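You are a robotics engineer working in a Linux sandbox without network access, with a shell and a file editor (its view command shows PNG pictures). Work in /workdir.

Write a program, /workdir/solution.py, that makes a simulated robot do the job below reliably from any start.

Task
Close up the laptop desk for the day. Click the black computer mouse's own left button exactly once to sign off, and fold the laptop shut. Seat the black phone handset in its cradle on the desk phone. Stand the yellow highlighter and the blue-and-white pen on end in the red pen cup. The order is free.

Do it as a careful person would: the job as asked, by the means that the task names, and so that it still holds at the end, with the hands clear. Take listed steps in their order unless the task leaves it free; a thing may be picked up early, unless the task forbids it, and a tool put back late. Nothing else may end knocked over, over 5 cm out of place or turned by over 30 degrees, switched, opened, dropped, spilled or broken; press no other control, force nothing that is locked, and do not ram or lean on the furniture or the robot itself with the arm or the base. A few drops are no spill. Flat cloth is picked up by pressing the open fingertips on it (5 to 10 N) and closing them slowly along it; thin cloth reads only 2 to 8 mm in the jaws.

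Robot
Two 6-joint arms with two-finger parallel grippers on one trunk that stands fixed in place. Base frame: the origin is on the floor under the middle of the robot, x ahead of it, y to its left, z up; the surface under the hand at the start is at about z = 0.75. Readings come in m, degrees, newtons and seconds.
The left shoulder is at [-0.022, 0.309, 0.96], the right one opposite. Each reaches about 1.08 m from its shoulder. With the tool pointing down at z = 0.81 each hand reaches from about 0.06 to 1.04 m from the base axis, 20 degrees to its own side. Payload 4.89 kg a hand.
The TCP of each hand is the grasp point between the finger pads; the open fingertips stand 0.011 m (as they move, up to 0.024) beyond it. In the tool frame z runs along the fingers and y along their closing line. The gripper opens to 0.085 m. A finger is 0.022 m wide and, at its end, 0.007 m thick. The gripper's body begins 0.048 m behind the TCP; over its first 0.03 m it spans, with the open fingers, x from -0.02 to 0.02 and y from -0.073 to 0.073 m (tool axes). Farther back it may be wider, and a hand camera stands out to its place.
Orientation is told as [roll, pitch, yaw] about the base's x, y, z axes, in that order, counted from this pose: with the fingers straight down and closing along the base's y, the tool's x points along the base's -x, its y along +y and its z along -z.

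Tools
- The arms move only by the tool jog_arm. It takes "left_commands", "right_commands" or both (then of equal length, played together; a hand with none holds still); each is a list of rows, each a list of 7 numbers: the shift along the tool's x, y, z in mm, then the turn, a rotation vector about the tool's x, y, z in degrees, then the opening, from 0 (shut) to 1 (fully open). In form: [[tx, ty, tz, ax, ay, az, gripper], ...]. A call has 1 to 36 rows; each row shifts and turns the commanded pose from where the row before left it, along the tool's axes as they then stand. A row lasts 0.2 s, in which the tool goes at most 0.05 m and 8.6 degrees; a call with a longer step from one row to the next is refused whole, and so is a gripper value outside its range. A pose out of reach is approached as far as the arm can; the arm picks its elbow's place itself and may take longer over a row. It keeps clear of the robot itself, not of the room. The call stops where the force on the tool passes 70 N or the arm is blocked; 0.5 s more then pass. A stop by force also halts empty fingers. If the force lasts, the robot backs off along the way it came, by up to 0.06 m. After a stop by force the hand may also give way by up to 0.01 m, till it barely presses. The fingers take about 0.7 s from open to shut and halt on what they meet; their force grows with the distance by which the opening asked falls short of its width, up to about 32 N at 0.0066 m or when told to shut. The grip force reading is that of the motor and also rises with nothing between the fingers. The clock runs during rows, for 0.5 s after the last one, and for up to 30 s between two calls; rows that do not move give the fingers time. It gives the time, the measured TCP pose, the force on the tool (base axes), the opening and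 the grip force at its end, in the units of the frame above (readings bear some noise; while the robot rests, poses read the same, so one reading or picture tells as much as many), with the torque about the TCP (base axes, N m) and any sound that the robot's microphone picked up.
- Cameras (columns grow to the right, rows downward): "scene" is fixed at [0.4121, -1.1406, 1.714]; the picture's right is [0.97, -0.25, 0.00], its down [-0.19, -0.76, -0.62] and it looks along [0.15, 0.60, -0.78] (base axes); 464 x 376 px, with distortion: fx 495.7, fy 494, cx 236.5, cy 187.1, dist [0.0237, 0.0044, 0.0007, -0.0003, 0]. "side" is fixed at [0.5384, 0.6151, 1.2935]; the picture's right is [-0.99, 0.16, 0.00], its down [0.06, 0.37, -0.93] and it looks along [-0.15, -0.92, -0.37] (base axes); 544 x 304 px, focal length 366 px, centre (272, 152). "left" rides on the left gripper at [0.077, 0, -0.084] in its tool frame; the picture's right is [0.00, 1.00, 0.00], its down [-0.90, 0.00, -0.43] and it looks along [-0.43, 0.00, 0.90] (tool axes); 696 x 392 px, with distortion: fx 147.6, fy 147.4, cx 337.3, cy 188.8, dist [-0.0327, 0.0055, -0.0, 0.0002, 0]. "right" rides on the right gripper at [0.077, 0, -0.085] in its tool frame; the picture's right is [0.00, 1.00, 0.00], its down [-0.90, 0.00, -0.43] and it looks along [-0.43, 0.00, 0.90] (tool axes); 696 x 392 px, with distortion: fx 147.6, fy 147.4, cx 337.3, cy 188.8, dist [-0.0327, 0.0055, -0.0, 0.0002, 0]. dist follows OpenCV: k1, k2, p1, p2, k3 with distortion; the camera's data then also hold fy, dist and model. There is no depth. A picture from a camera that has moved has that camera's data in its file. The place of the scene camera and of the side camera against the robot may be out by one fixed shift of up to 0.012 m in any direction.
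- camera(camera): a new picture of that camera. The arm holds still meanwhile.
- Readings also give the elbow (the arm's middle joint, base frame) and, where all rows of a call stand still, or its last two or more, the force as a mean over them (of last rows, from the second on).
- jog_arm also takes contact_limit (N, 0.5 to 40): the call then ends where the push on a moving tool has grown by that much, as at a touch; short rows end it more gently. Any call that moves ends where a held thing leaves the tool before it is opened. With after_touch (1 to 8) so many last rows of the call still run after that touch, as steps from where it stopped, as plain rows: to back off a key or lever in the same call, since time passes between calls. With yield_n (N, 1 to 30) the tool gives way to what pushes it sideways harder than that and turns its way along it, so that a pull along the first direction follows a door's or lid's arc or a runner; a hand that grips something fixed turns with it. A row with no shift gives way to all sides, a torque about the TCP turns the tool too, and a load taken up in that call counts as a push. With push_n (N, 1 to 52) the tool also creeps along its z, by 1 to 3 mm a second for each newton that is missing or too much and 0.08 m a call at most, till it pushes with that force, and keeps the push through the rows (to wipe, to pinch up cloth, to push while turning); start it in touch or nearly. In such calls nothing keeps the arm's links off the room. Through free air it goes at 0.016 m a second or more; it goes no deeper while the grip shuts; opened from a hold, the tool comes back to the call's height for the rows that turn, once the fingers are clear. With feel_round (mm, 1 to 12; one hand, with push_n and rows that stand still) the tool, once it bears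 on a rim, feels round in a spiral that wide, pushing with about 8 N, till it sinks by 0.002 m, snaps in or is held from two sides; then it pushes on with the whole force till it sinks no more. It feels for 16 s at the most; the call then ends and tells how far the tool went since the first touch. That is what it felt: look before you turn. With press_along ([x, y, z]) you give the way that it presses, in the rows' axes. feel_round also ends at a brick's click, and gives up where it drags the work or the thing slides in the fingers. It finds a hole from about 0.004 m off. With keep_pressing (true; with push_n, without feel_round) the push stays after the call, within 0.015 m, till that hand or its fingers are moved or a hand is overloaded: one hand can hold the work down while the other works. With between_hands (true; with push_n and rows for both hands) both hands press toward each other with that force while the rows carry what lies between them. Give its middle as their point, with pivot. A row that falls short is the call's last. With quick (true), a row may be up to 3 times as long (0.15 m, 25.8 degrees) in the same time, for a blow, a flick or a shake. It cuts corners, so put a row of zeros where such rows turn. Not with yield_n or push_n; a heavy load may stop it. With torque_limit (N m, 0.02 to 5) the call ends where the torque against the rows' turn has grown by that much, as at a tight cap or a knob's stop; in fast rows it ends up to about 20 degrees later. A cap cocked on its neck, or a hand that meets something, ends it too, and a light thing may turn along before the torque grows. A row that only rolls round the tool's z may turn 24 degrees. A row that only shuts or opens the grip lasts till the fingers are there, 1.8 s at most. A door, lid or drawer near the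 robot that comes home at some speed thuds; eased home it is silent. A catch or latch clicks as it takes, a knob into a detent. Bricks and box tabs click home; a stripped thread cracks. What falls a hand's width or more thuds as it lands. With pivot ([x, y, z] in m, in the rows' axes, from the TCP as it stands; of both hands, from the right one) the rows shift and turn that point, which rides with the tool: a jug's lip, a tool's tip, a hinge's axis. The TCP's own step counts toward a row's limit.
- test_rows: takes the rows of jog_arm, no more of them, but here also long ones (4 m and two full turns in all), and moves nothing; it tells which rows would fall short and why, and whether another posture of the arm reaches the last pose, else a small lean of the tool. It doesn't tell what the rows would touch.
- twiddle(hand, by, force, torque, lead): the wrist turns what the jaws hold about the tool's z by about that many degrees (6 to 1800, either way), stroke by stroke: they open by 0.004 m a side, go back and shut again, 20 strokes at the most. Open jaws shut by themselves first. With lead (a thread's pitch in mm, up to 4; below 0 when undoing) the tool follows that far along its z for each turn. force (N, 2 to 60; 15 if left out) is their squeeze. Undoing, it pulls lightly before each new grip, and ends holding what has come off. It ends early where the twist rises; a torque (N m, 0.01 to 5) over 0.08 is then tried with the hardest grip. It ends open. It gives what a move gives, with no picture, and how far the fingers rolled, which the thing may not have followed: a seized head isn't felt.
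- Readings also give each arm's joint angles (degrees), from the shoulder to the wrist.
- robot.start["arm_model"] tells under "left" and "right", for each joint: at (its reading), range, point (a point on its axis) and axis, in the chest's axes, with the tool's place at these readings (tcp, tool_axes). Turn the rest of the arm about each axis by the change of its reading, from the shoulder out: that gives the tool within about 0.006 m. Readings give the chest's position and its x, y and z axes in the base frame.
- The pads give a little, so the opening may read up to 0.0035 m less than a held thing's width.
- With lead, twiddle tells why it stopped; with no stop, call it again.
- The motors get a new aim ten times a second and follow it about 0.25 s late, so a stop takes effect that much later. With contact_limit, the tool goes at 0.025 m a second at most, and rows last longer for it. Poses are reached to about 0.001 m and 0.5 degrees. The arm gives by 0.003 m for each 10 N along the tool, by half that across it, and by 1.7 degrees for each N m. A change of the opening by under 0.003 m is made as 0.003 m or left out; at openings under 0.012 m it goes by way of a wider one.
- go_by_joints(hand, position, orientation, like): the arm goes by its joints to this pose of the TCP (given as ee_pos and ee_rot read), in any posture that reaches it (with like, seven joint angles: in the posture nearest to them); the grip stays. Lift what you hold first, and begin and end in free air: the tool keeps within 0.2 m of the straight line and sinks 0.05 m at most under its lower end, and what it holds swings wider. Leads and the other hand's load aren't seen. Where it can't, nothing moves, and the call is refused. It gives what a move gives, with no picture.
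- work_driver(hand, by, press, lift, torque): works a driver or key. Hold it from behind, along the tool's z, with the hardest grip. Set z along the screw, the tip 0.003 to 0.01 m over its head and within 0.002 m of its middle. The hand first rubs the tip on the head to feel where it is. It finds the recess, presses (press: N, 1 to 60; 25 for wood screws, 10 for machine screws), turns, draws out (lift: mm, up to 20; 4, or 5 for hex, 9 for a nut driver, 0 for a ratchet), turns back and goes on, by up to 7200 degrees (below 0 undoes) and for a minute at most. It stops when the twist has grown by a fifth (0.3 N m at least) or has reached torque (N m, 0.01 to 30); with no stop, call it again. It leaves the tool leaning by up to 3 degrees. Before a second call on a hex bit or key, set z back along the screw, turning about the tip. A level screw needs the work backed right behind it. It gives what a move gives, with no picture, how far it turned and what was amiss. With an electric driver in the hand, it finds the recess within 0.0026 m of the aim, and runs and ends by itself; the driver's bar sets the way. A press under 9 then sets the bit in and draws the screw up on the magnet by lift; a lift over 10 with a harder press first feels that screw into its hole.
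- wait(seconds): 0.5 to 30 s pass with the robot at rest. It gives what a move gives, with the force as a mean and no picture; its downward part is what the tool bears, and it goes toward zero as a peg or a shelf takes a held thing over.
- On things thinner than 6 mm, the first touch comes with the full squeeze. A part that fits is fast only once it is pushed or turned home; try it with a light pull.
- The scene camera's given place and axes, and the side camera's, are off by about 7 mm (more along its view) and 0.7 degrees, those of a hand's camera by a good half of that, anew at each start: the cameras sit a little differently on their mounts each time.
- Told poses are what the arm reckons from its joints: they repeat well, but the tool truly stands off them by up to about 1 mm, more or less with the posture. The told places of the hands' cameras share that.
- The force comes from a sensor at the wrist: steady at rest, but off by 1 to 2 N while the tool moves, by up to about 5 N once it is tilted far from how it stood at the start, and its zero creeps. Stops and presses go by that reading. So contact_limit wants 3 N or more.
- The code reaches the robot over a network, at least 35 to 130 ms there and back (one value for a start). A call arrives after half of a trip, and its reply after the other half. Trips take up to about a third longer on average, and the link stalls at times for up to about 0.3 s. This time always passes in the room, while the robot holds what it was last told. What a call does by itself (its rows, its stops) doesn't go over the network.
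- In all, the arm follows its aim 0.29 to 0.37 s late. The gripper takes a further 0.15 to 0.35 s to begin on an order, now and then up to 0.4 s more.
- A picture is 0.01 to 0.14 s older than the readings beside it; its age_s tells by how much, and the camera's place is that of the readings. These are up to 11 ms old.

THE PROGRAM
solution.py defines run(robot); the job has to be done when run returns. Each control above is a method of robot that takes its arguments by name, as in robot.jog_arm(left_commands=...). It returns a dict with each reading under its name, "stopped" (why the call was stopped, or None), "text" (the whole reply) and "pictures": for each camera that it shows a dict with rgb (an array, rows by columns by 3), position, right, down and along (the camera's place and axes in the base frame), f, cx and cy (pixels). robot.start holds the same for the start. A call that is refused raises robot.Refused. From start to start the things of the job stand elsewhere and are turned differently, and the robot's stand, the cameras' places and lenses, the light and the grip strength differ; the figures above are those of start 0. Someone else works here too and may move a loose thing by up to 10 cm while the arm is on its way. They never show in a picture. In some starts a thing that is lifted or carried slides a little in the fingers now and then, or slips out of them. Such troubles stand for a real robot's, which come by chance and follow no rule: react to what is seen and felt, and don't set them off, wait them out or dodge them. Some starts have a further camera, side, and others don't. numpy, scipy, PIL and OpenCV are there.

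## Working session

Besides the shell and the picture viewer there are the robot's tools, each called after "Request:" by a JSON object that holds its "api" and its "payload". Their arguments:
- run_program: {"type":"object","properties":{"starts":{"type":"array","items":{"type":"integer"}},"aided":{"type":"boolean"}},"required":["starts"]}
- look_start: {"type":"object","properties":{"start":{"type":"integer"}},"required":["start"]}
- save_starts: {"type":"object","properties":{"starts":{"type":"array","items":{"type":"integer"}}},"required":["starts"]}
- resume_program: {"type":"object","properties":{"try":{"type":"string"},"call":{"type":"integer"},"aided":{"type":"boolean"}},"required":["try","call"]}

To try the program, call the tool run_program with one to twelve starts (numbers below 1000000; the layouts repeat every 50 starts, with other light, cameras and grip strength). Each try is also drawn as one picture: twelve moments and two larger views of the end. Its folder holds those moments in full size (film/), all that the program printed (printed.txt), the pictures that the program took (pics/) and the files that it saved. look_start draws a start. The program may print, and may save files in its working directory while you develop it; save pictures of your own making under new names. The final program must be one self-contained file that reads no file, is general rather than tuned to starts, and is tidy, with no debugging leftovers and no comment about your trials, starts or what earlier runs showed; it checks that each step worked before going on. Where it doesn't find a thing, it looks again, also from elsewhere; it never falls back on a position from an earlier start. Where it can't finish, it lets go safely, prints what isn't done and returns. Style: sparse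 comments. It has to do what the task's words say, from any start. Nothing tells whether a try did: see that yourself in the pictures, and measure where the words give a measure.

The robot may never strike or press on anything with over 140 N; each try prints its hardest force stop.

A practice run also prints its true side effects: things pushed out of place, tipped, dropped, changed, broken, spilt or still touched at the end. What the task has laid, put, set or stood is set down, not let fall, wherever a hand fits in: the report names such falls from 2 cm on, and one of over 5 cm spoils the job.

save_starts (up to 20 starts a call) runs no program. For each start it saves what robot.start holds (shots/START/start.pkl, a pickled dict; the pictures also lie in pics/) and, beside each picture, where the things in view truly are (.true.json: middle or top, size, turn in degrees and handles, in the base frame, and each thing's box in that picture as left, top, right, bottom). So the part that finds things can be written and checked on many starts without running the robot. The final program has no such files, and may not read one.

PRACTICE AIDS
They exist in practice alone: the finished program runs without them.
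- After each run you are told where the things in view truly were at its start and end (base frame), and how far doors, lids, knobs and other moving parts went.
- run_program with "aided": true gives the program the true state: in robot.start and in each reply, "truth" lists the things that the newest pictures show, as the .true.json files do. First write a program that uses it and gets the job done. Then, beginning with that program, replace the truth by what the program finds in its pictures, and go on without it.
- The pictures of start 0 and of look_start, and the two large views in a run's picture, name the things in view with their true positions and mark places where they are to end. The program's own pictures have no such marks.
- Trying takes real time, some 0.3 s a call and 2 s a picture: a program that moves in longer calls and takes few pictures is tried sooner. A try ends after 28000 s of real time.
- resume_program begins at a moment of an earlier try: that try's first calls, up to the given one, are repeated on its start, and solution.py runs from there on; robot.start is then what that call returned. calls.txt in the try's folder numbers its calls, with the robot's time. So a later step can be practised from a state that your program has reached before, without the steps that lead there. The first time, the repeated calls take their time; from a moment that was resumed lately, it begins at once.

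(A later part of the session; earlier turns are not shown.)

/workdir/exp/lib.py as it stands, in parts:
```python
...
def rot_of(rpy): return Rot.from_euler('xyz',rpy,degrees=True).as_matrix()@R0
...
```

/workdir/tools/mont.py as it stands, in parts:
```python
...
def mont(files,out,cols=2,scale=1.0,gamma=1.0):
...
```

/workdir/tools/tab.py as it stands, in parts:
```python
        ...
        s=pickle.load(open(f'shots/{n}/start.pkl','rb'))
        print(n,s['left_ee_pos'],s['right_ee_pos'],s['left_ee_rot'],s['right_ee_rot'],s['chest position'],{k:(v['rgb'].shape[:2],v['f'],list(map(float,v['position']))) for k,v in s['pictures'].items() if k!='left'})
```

View /workdir/v/a.png

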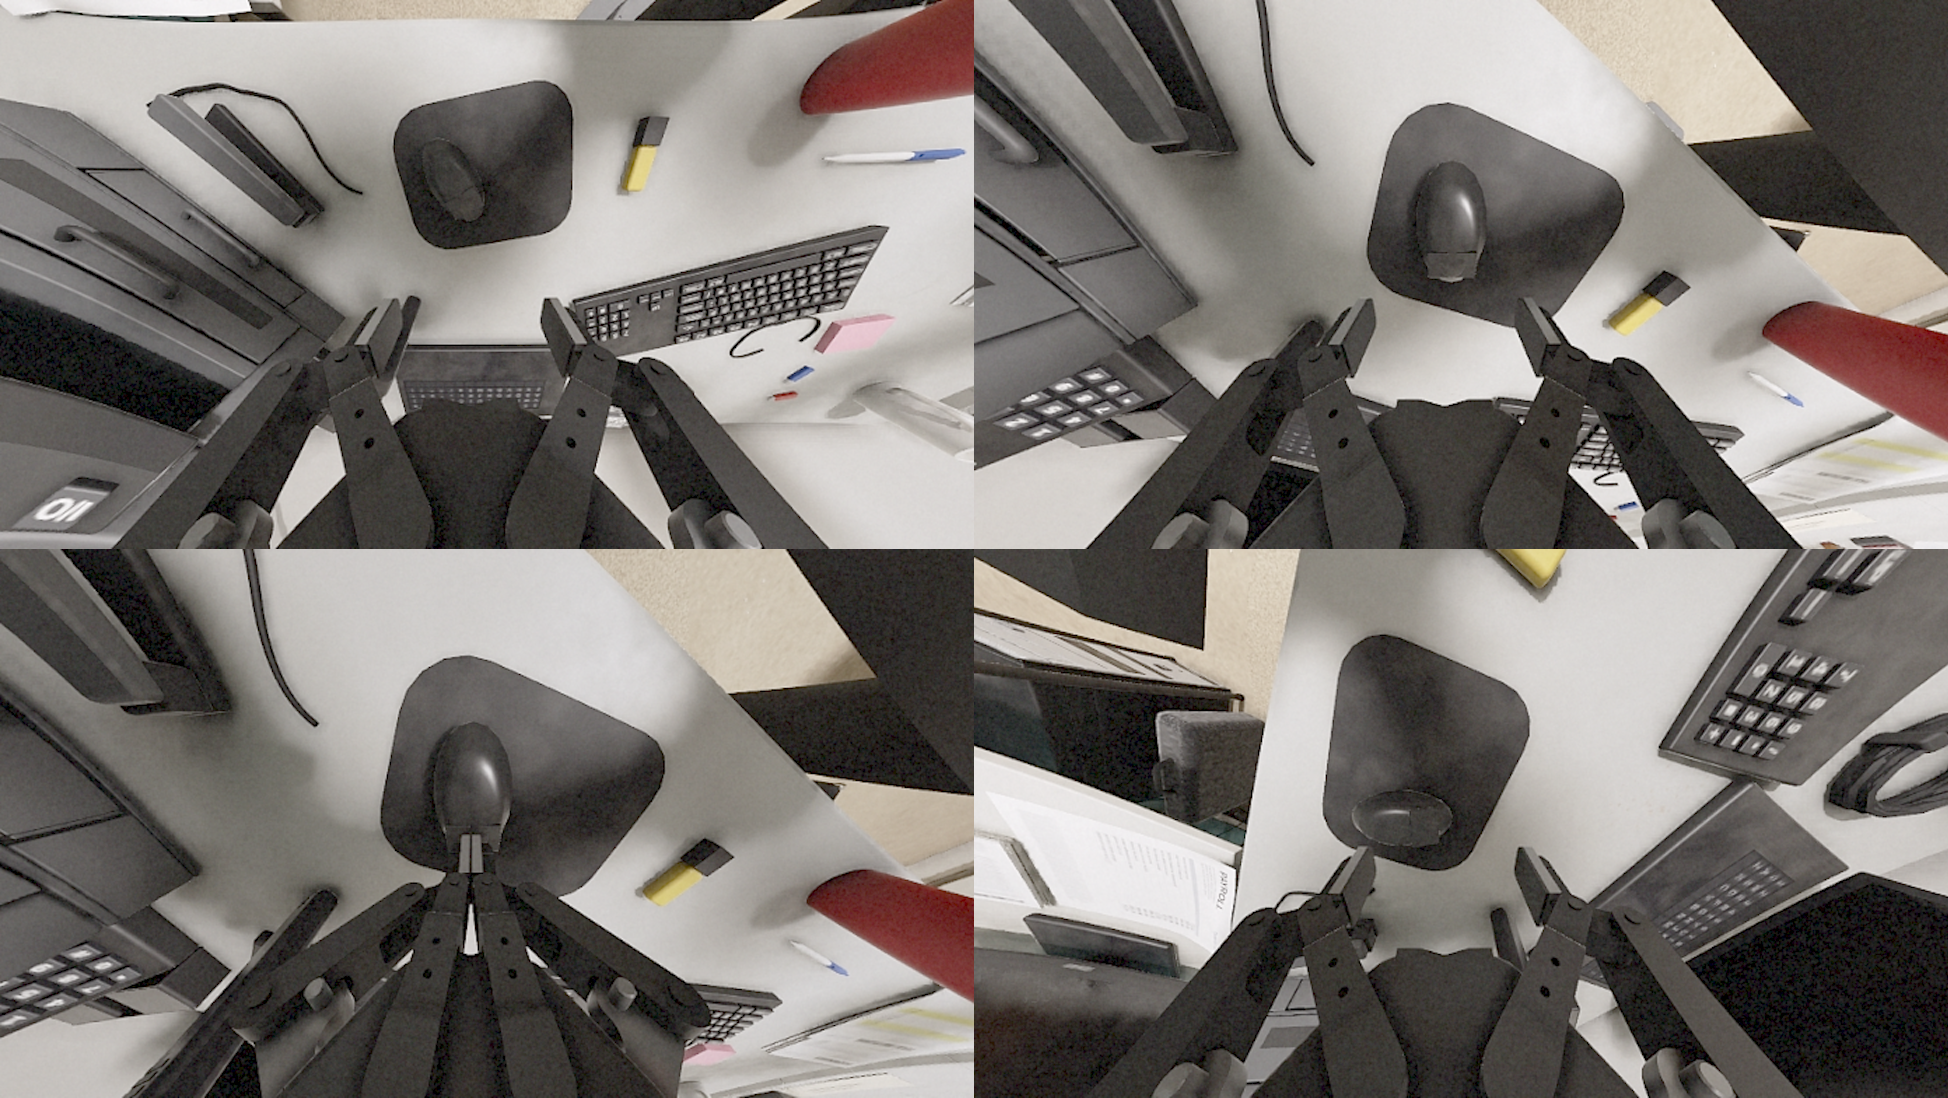

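View /workdir/v/b.png

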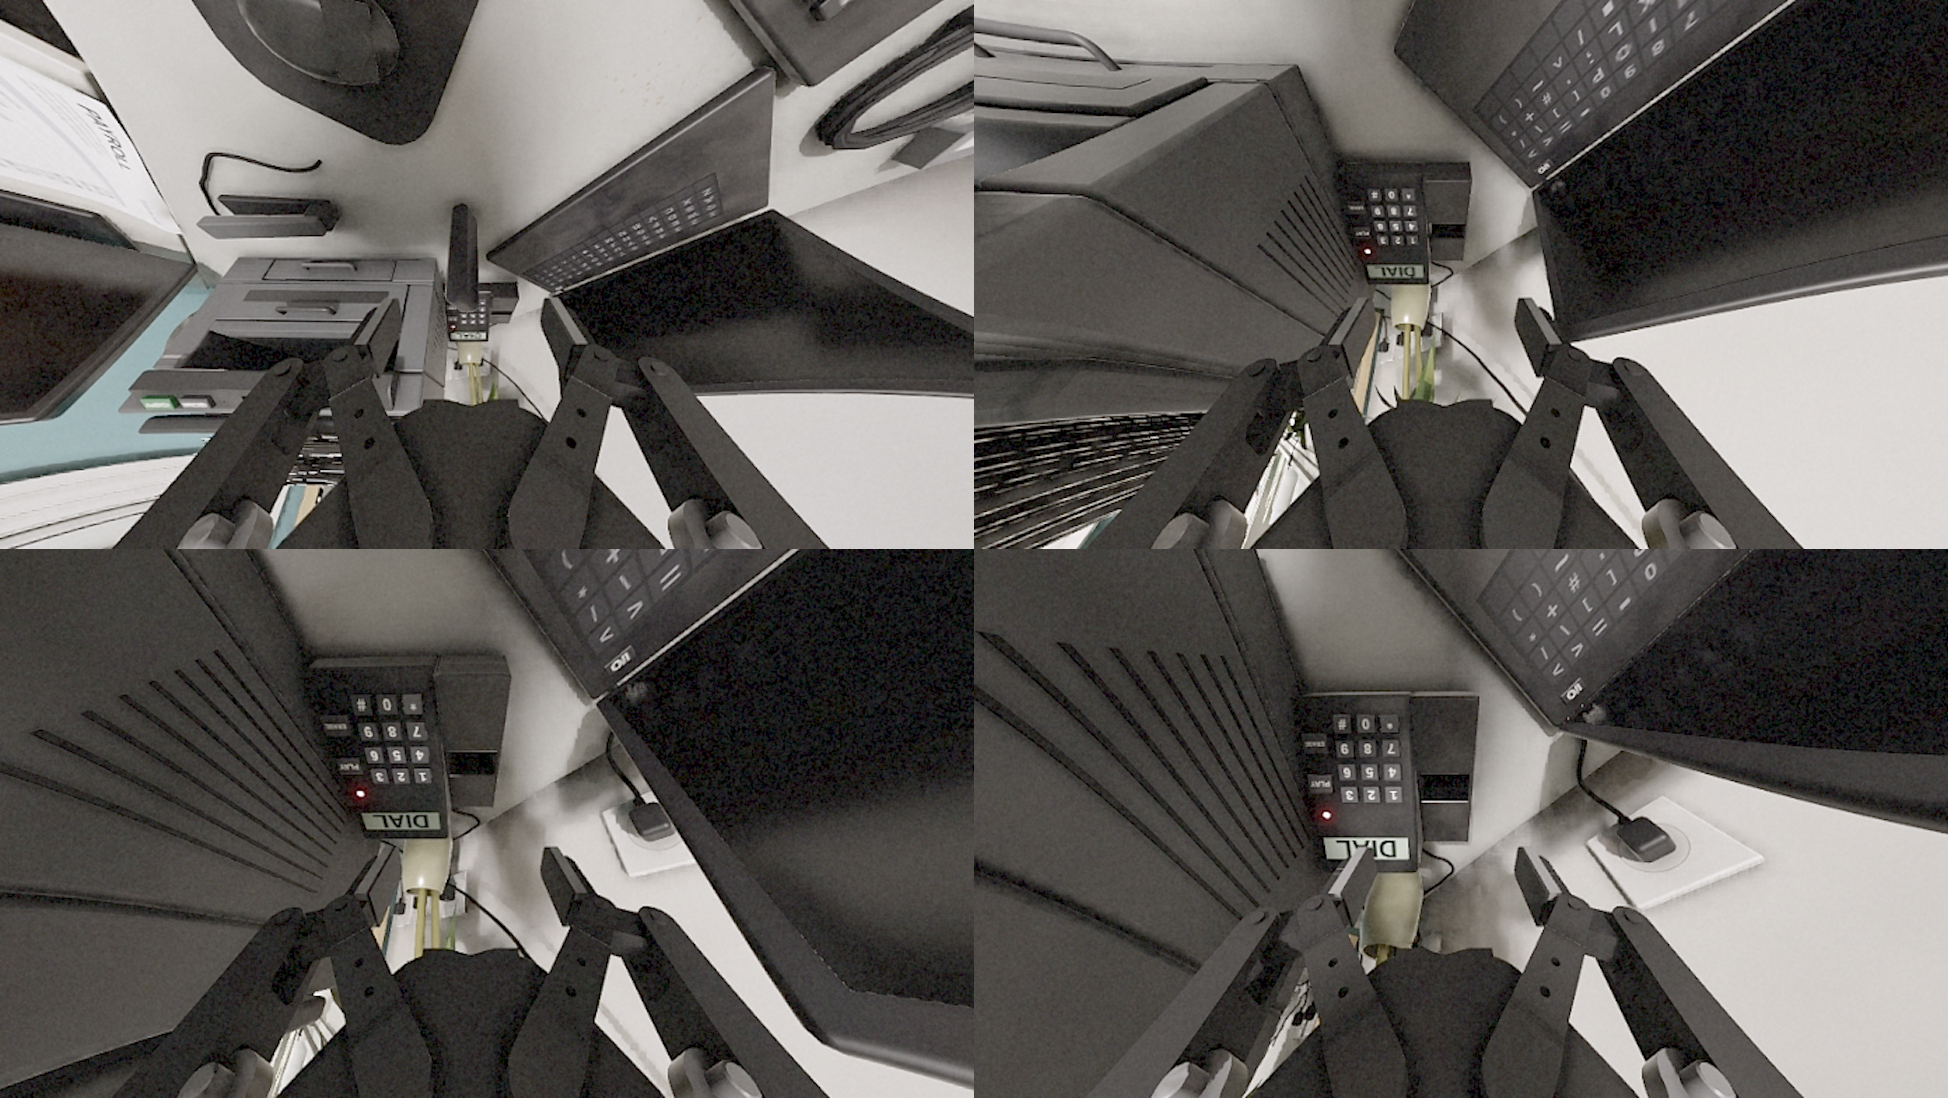

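```bash
cd /workdir; cat > tools/geo.py <<'E'
import numpy as np, cv2, pickle, json, glob
def load(f):
    if f.endswith('.pkl'): return pickle.load(open(f,'rb'))
    d=json.load(open(f[:-4]+'.json')); d={k:(np.array(v) if isinstance(v,list) else v) for k,v in d.items()}
    d['rgb']=cv2.imread(f)[:,:,::-1].copy(); return d
def KD(p): return np.array([[p['f'],0,p['cx']],[0,p.get('fy',p['f']),p['cy']],[0,0,1]]),np.array(p.get('dist',[0]*5),float)
def RC(p):
    R=np.array([p['right'],p['down'],p['along']],float); u,_,v=np.linalg.svd(R); return u@v,np.array(p['position'],float)
def proj(p,X):
    K,D=KD(p); R,C=RC(p); X=np.asarray(X,float); sh=X.shape[:-1]
    Y=(X.reshape(-1,3)-C)@R.T; z=np.maximum(Y[:,2],1e-4); x=Y[:,0]/z; y=Y[:,1]/z; r2=np.minimum(x*x+y*y,12); k=1+D[0]*r2+D[1]*r2*r2
    u=x*k+2*D[2]*x*y+D[3]*(r2+2*x*x); v=y*k+D[2]*(r2+2*y*y)+2*D[3]*x*y
    return np.stack([K[0,0]*u+K[0,2],K[1,1]*v+K[1,2]],-1).reshape(*sh,2)
def ray(p,uv):
    K,D=KD(p); R,C=RC(p)
    n=cv2.undistortPointsIter(np.array(uv,float).reshape(-1,1,2),K,D,None,None,(3,50,1e-9)).reshape(-1,2)
    d=np.c_[n,np.ones(len(n))]@R; return C,d/np.linalg.norm(d,axis=1,keepdims=True)
def onz(p,uv,z):
    C,d=ray(p,uv); return C+d*((z-C[2])/d[:,2:3])
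def tri(obs):
    A=np.zeros((3,3));b=np.zeros(3)
    for p,uv in obs:
        C,d=ray(p,uv); M=np.eye(3)-np.outer(d[0],d[0]); A+=M; b+=M@C
    X=np.linalg.solve(A,b); return X,[float(np.linalg.norm(proj(p,X)-uv).round(1)) for p,uv in obs]
def crop(p,x0,y0,x1,y1,s=6,gamma=0.5,grid=10,gain=1):
    im=p['rgb'][y0:y1,x0:x1,::-1]; im=(255*np.clip(gain*im/255.,0,1)**gamma).astype(np.uint8)
    im=cv2.resize(im,None,fx=s,fy=s,interpolation=cv2.INTER_CUBIC)
    for x in range((x0//grid+1)*grid,x1,grid):
        X=int((x-x0+.5)*s); cv2.line(im,(X,0),(X,6),(0,255,255),1); cv2.putText(im,str(x),(X-12,18),0,.35,(0,255,255),1)
    for y in range((y0//grid+1)*grid,y1,grid):
        Y=int((y-y0+.5)*s); cv2.line(im,(0,Y),(6,Y),(0,255,255),1); cv2.putText(im,str(y),(8,Y+4),0,.35,(0,255,255),1)
    return im
def ortho(p,c,yaw,z,half,res=0.0005,gamma=0.5,gain=1):
    a=np.radians(yaw); e=np.array([np.cos(a),np.sin(a),0]); f=np.array([-np.sin(a),np.cos(a),0])
    if np.isscalar(half): half=(half,half)
    t=np.arange(-half[0],half[0]+1e-9,res); u=np.arange(-half[1],half[1]+1e-9,res)
    X=np.array([c[0],c[1],z])-t[:,None,None]*e-u[None,:,None]*f
    uv=proj(p,X).astype(np.float32)
    im=cv2.remap(p['rgb'][:,:,::-1],uv[...,0],uv[...,1],cv2.INTER_CUBIC)
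    return (255*np.clip(gain*im/255.,0,1)**gamma).astype(np.uint8)
E
cat > v/t.py <<'E'
import sys; sys.path.insert(0,'tools')
from geo import *; from mont import mont
R='runs/003_start0/'
mont([crop(load(R+'p2.pkl'),205,65,385,225,5,0.6,gain=2.5),crop(load(R+'p3.pkl'),205,85,385,245,5,0.6,gain=2.5)],'v/a.png')
mont([crop(load(R+'m1.pkl'),295,100,395,215,6,0.7,gain=2.5),crop(load(R+'m3.pkl'),250,130,360,245,6,0.7,gain=2.5),crop(load(R+'m0.pkl'),280,80,365,180,7,0.7,gain=2.5)],'v/b.png',3)
E
python3 v/t.py
```

```text
(no output)
```

View /workdir/v/a.png

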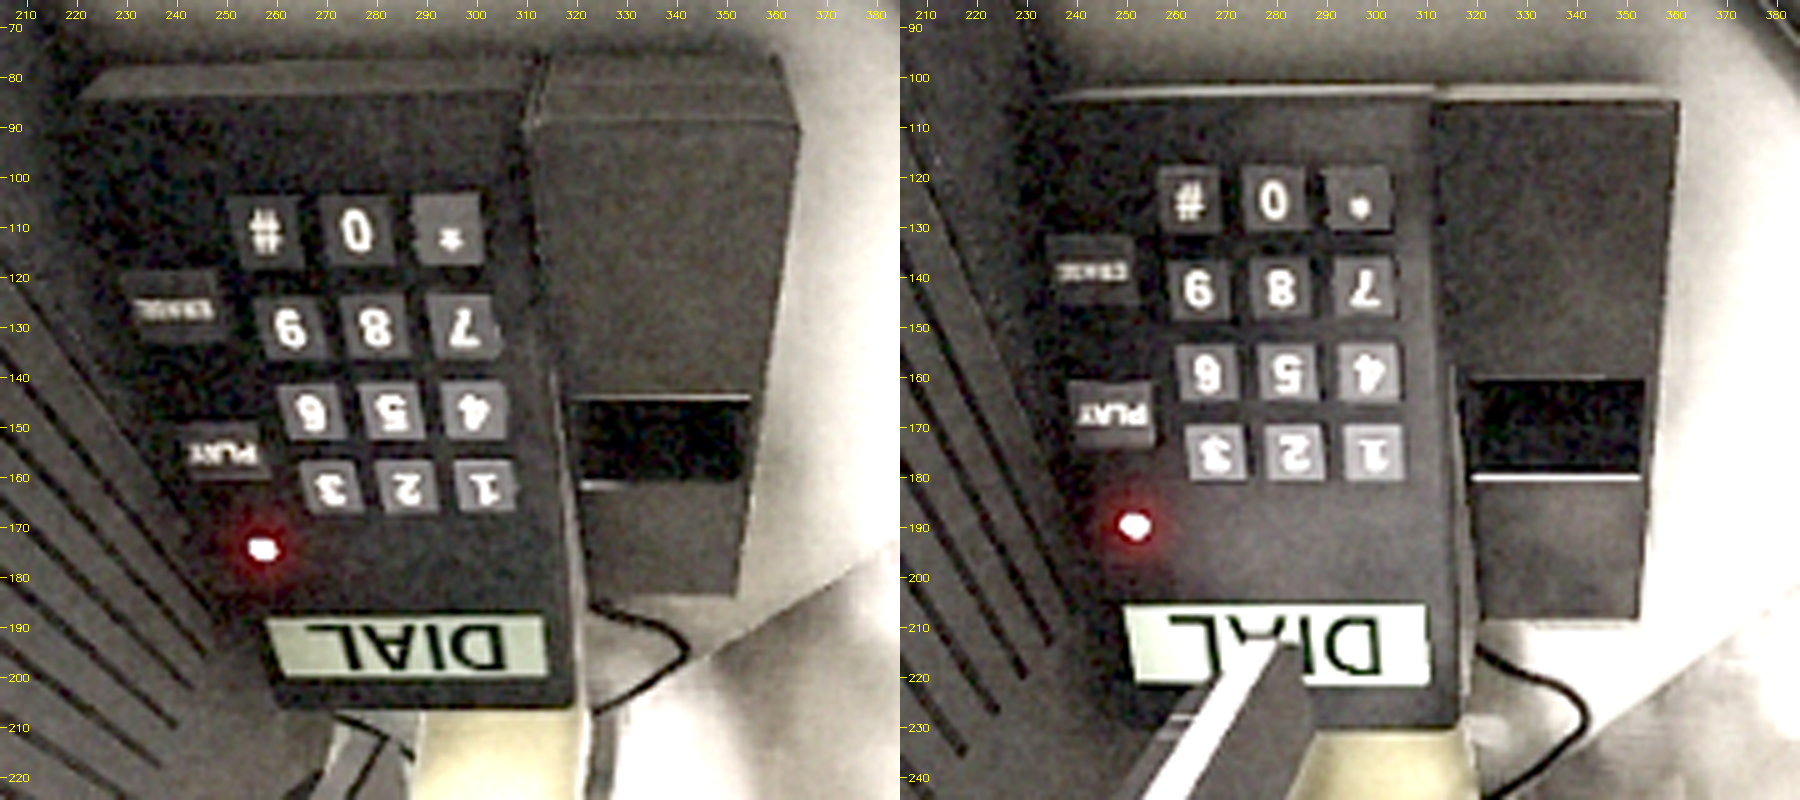

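View /workdir/v/b.png

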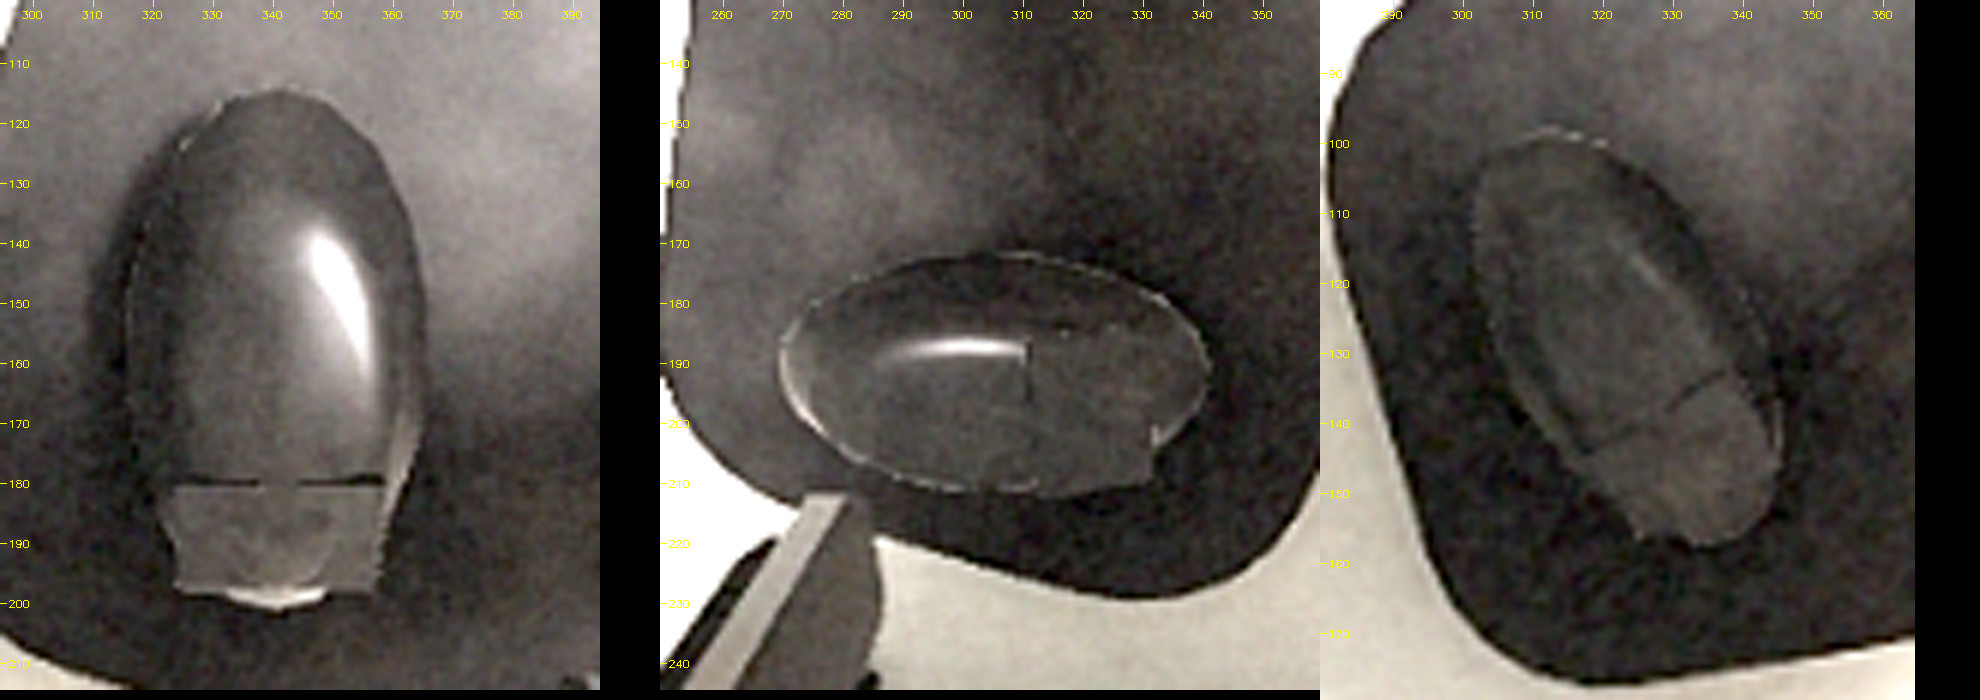

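```bash
cd /workdir; cat > v/t.py <<'E'
import sys; sys.path.insert(0,'tools')
from geo import *; from mont import mont
np.set_printoptions(precision=4,suppress=True)
R='runs/003_start0/'
p2,p3,p1,p0,h0,l0=[load(R+n+'.pkl') for n in('p2','p3','p1','p0','h0','l0')]
c=np.array([.839,-.854,0]);a=np.radians(-50);A=np.array([[np.cos(a),np.sin(a),0],[-np.sin(a),np.cos(a),0],[0,0,1]])
def T(n,u2,u3):
    X,e=tri([(p2,u2),(p3,u3)]); print(n,A@(X-c),e)
T('led',(257.3,174.3),(251.6,189.7))
T('star',(294.8,112.5),(296.7,125.6))
T('0',(275.8,110.8),(279.3,124.5))
T('3',(270.8,162.6),(267.9,175.5))
T('1',(302,162.5),(300,175.3))
T('lcd a',(257.7,188),(249.5,205.7))
T('lcd b',(313.3,187.5),(310,205.3))
T('lcd c',(314.3,199.8),(310.7,221.8))
T('lcd d',(262,199.8),(252,221.4))
T('pk nr',(354.8,144),(353.7,160.3))
T('pk nl',(319.5,144.5),(318.5,160.7))
T('pk fr',(353,161),(352.6,180))
T('pk fl',(320.5,161.5),(319,180))
T('blk front R',(364.7,89.5),(360.5,104.8))
T('blk front L',(310,89.5),(311.5,104))
T('blk back R',(352,184),(352.5,208.5))
T('back top',(319,205.5),(316,230))
for p in (p2,p3,l0,p1):
  for t in p['truth']:
    if 'phone' in t['name'] or 'laptop'==t['name']: print(t['name'],A@(np.array(t.get('centre',t.get('top')))-c),t.get('size'),t.get('yaw'),t.get('axis'),t.get('foot_top_z'))
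  print()
E
python3 v/t.py; cat > v/t2.py <<'E'
import sys; sys.path.insert(0,'tools')
from geo import *; from mont import mont
R='runs/003_start0/'
mont([crop(load(R+n+'.pkl'),0,0,696,392,2,0.5,grid=20) for n in('p0','l0')],'v/a.png',1)
E
python3 v/t2.py
```

```text
led [ 0.0148 -0.1183  0.8202] [0.1, 0.1]
star [-0.0647 -0.0473  0.7958] [0.1, 0.1]
0 [-0.0657 -0.0694  0.7933] [0.1, 0.1]
3 [-0.0066 -0.0904  0.8174] [0.2, 0.2]
1 [-0.0073 -0.0469  0.8182] [0.2, 0.2]
lcd a [ 0.0361 -0.124   0.8303] [0.0, 0.0]
lcd b [ 0.0348 -0.0362  0.8305] [0.0, 0.0]
lcd c [ 0.0633 -0.0376  0.8359] [0.1, 0.1]
lcd d [ 0.0629 -0.1268  0.8361] [0.0, 0.0]
pk nr [-0.016   0.0261  0.7904] [0.1, 0.1]
pk nl [-0.0156 -0.0243  0.791 ] [0.1, 0.1]
pk fr [0.0174 0.0265 0.7908] [0.1, 0.1]
pk fl [ 0.0157 -0.0256  0.7935] [0.0, 0.0]
blk front R [-0.0868  0.0295  0.7918] [0.1, 0.1]
blk front L [-0.0879 -0.0268  0.7948] [0.0, 0.0]
blk back R [0.0752 0.0295 0.7942] [0.1, 0.1]
back top [ 0.08   -0.031   0.8378] [0.2, 0.3]
phone handset [-0.2958 -0.0834  0.825 ] [0.046, 0.026, 0.15] -25.0 None [0.75, 0.9]
phone cradle [0.    0.    0.762] [0.052, 0.032] -140.0 None None
desk phone one key [-0.0041 -0.05    0.814 ] None None [0.24, -0.29, -0.93] None
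desk phone four key [-0.0248 -0.0497  0.806 ] None None [0.24, -0.29, -0.93] None
desk phone seven key [-0.0446 -0.05    0.797 ] None None [0.24, -0.29, -0.93] None
desk phone two key [-0.0043 -0.0721  0.814 ] None None [0.24, -0.29, -0.93] None
desk phone five key [-0.025  -0.0717  0.806 ] None None [0.24, -0.29, -0.93] None
desk phone eight key [-0.0448 -0.0721  0.797 ] None None [0.24, -0.29, -0.93] None
desk phone star key [-0.0659 -0.0505  0.789 ] None None [0.24, -0.29, -0.93] None
desk phone three key [-0.0045 -0.0941  0.814 ] None None [0.24, -0.29, -0.93] None
desk phone six key [-0.0252 -0.0938  0.806 ] None None [0.24, -0.29, -0.93] None

phone handset [-0.2958 -0.0834  0.825 ] [0.046, 0.026, 0.15] -25.0 None [0.75, 0.9]
phone cradle [0.    0.    0.762] [0.052, 0.032] -140.0 None None
desk phone one key [-0.0041 -0.05    0.814 ] None None [0.24, -0.29, -0.93] None
desk phone four key [-0.0248 -0.0497  0.806 ] None None [0.24, -0.29, -0.93] None
desk phone two key [-0.0043 -0.0721  0.814 ] None None [0.24, -0.29, -0.93] None
desk phone seven key [-0.0446 -0.05    0.797 ] None None [0.24, -0.29, -0.93] None
desk phone five key [-0.025  -0.0717  0.806 ] None None [0.24, -0.29, -0.93] None
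desk phone three key [-0.0045 -0.0941  0.814 ] None None [0.24, -0.29, -0.93] None
desk phone eight key [-0.0448 -0.0721  0.797 ] None None [0.24, -0.29, -0.93] None
desk phone star key [-0.0659 -0.0505  0.789 ] None None [0.24, -0.29, -0.93] None
desk phone six key [-0.0252 -0.0938  0.806 ] None None [0.24, -0.29, -0.93] None

phone handset [-0.2958 -0.0834  0.825 ] [0.046, 0.026, 0.15] -25.0 None [0.75, 0.9]
phone cradle [0.    0.    0.762] [0.052, 0.032] -140.0 None None
laptop [-0.2613  0.1475  0.759 ] [0.35, 0.22, 0.018] -90.0 None [0.75, 0.768]
desk phone star key [-0.0659 -0.0505  0.789 ] None None [0.24, -0.29, -0.93] None
desk phone zero key [-0.0654 -0.0717  0.789 ] None None [0.24, -0.29, -0.93] None

phone handset [-0.2958 -0.0834  0.825 ] [0.046, 0.026, 0.15] -25.0 None [0.75, 0.9]
phone cradle [0.    0.    0.762] [0.052, 0.032] -140.0 None None
desk phone seven key [-0.0446 -0.05    0.797 ] None None [0.24, -0.29, -0.93] None
desk phone star key [-0.0659 -0.0505  0.789 ] None None [0.24, -0.29, -0.93] None
desk phone four key [-0.0248 -0.0497  0.806 ] None None [0.24, -0.29, -0.93] None
desk phone one key [-0.0041 -0.05    0.814 ] None None [0.24, -0.29, -0.93] None
desk phone eight key [-0.0448 -0.0721  0.797 ] None None [0.24, -0.29, -0.93] None
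desk phone zero key [-0.0654 -0.0717  0.789 ] None None [0.24, -0.29, -0.93] None
desk phone five key [-0.025  -0.0717  0.806 ] None None [0.24, -0.29, -0.93] None
desk phone two key [-0.0043 -0.0721  0.814 ] None None [0.24, -0.29, -0.93] None
```

View /workdir/v/a.png

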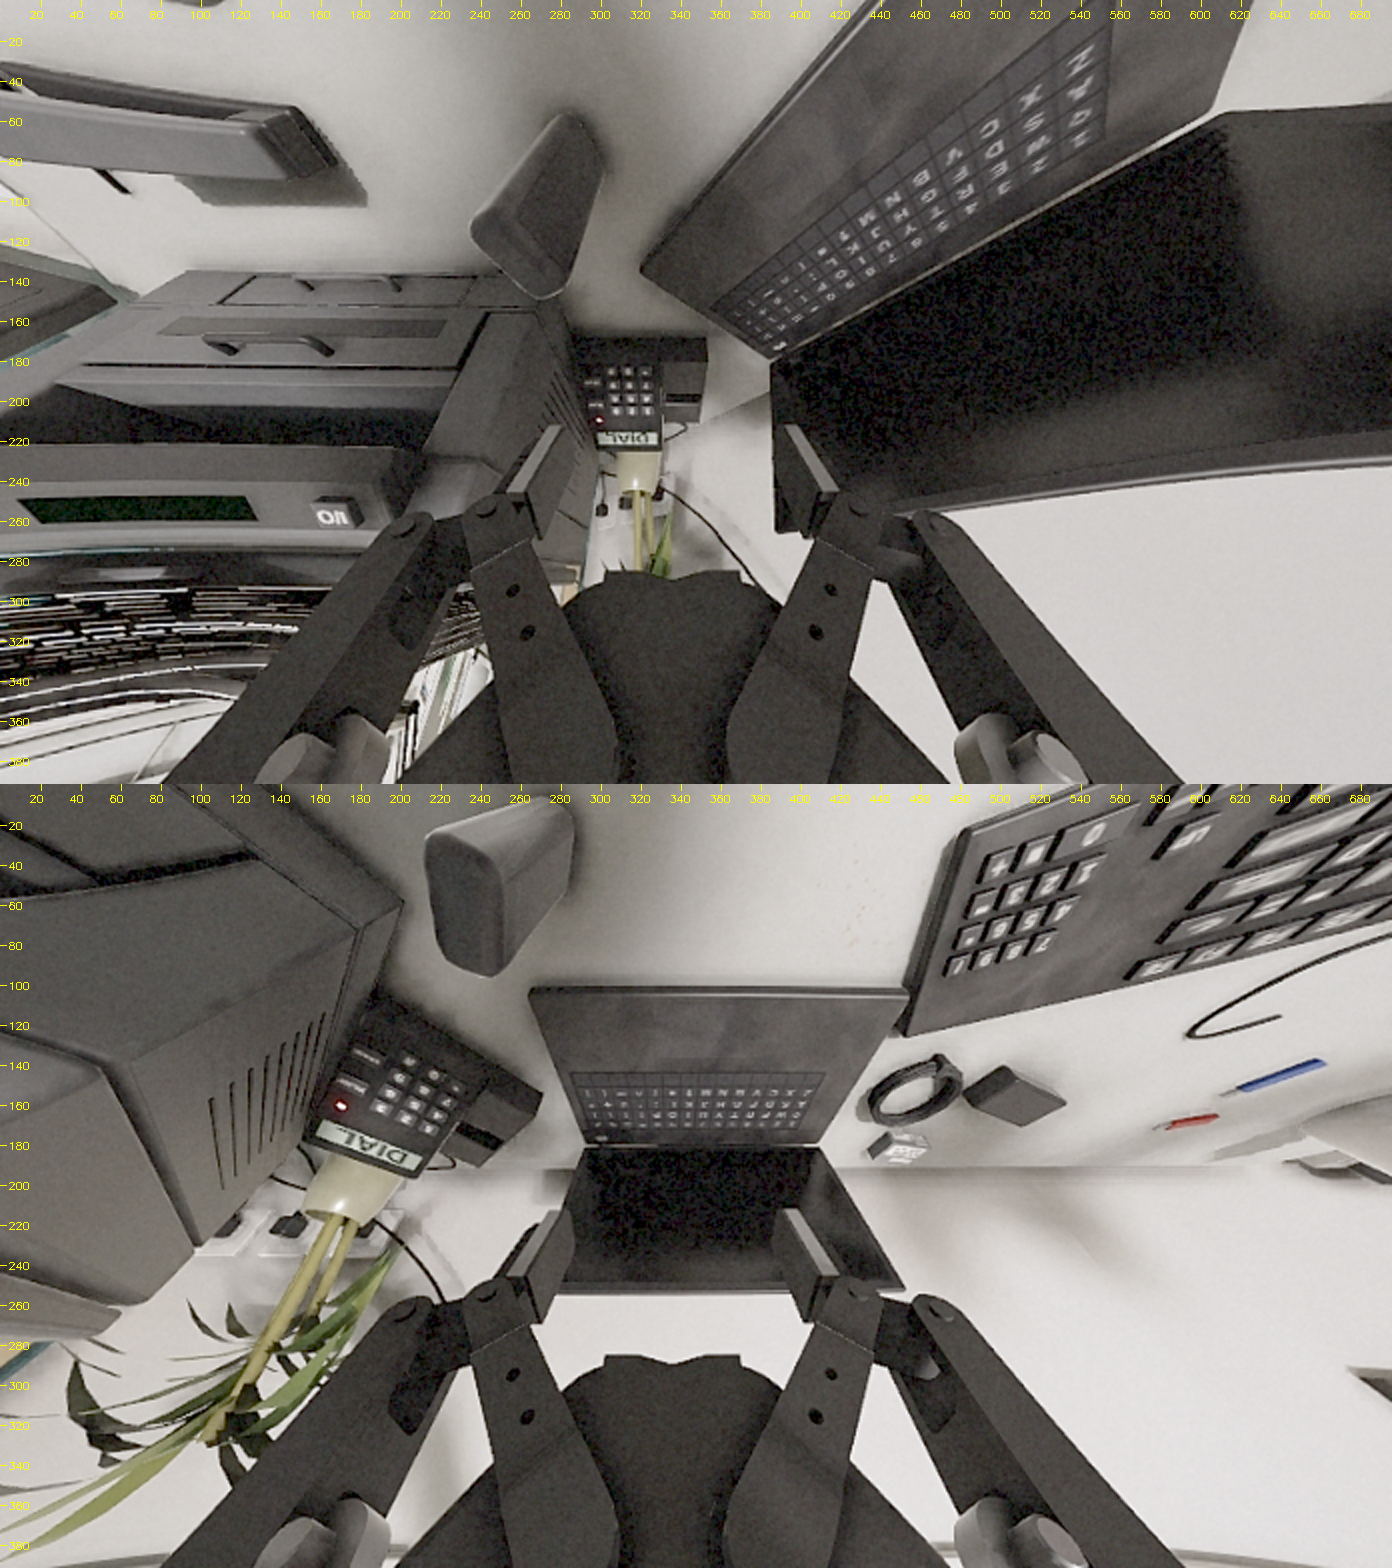

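```bash
cd /workdir; cat > v/t.py <<'E'
import sys; sys.path.insert(0,'tools'); sys.path.insert(0,'exp')
from geo import *; from mont import mont; from lib import rot_of
from scipy.spatial.transform import Rotation as Rot
np.set_printoptions(precision=2,suppress=True)
ims=[]
for n in range(40):
    s=pickle.load(open(f'shots/{n}/start.pkl','rb')); p=s['pictures']['right']
    R=rot_of(s['right_ee_rot']); Rc,C=RC(p)
    if n<12: print(n,R.T@(C-s['right_ee_pos'])*1000,(Rc@R).round(3).ravel(),p['f'],p['cx'],p['cy'],p['dist'],s['right_width'],p['rgb'].mean((0,1)))
    if n<8: ims.append(crop(p,130,200,550,392,2,0.5,grid=20))
mont(ims,'v/a.png',2)
E
python3 v/t.py
```

```text
0 [ 75.71  -0.28 -82.36] [ 0.    1.   -0.   -0.9   0.   -0.43 -0.43  0.    0.9 ] 147.6 337.3 188.8 [-0.03  0.01 -0.    0.    0.  ] 0.0851 [101.    95.63  90.42]
1 [ 76.46  -0.44 -82.53] [ 0.    1.   -0.   -0.9   0.   -0.43 -0.43  0.    0.9 ] 147.6 337.3 188.8 [-0.03  0.01 -0.    0.    0.  ] 0.0853 [83.38 79.39 73.2 ]
2 [ 75.91   0.71 -82.17] [-0.    1.   -0.   -0.9  -0.   -0.43 -0.43 -0.    0.9 ] 147.6 337.3 188.8 [-0.03  0.01 -0.    0.    0.  ] 0.0851 [120.44 117.19 108.01]
3 [ 76.1    0.51 -82.9 ] [ 0.    1.    0.   -0.9   0.   -0.43 -0.43 -0.    0.9 ] 147.6 337.3 188.8 [-0.03  0.01 -0.    0.    0.  ] 0.0851 [93.59 88.75 83.14]
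4 [ 76.5  -0.9 -82.7] [-0.    1.   -0.   -0.9  -0.   -0.43 -0.43  0.    0.9 ] 147.6 337.3 188.8 [-0.03  0.01 -0.    0.    0.  ] 0.0853 [90.15 87.89 84.93]
5 [ 76.1   -0.34 -82.4 ] [ 0.    1.   -0.   -0.9  -0.   -0.43 -0.43  0.    0.9 ] 147.6 337.3 188.8 [-0.03  0.01 -0.    0.    0.  ] 0.0851 [106.4   98.08  89.57]
6 [ 76.6   0.5 -82.6] [ 0.    1.    0.   -0.9   0.   -0.43 -0.43  0.    0.9 ] 147.6 337.3 188.8 [-0.03  0.01 -0.    0.    0.  ] 0.0852 [92.09 96.36 93.01]
7 [ 77.4    0.56 -82.3 ] [ 0.    1.   -0.   -0.9   0.   -0.43 -0.43  0.    0.9 ] 147.6 337.3 188.8 [-0.03  0.01 -0.    0.    0.  ] 0.0853 [108.15 104.36  99.7 ]
8 [ 76.36   1.16 -81.54] [-0.    1.   -0.   -0.9  -0.   -0.43 -0.43 -0.    0.9 ] 147.6 337.3 188.8 [-0.03  0.01 -0.    0.    0.  ] 0.0853 [91.62 85.54 74.75]
9 [ 76.9   -0.79 -82.7 ] [-0.    1.    0.   -0.9  -0.   -0.43 -0.43 -0.    0.9 ] 147.6 337.3 188.8 [-0.03  0.01 -0.    0.    0.  ] 0.0852 [81.9  90.62 87.96]
10 [ 75.96  -0.23 -82.53] [ 0.    1.    0.   -0.9   0.   -0.43 -0.43 -0.    0.9 ] 147.6 337.3 188.8 [-0.03  0.01 -0.    0.    0.  ] 0.0851 [103.15  99.56  90.23]
11 [ 76.5   0.7 -82.5] [-0.    1.    0.   -0.9  -0.   -0.43 -0.43 -0.    0.9 ] 147.6 337.3 188.8 [-0.03  0.01 -0.    0.    0.  ] 0.0851 [92.93 91.57 83.28]
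```

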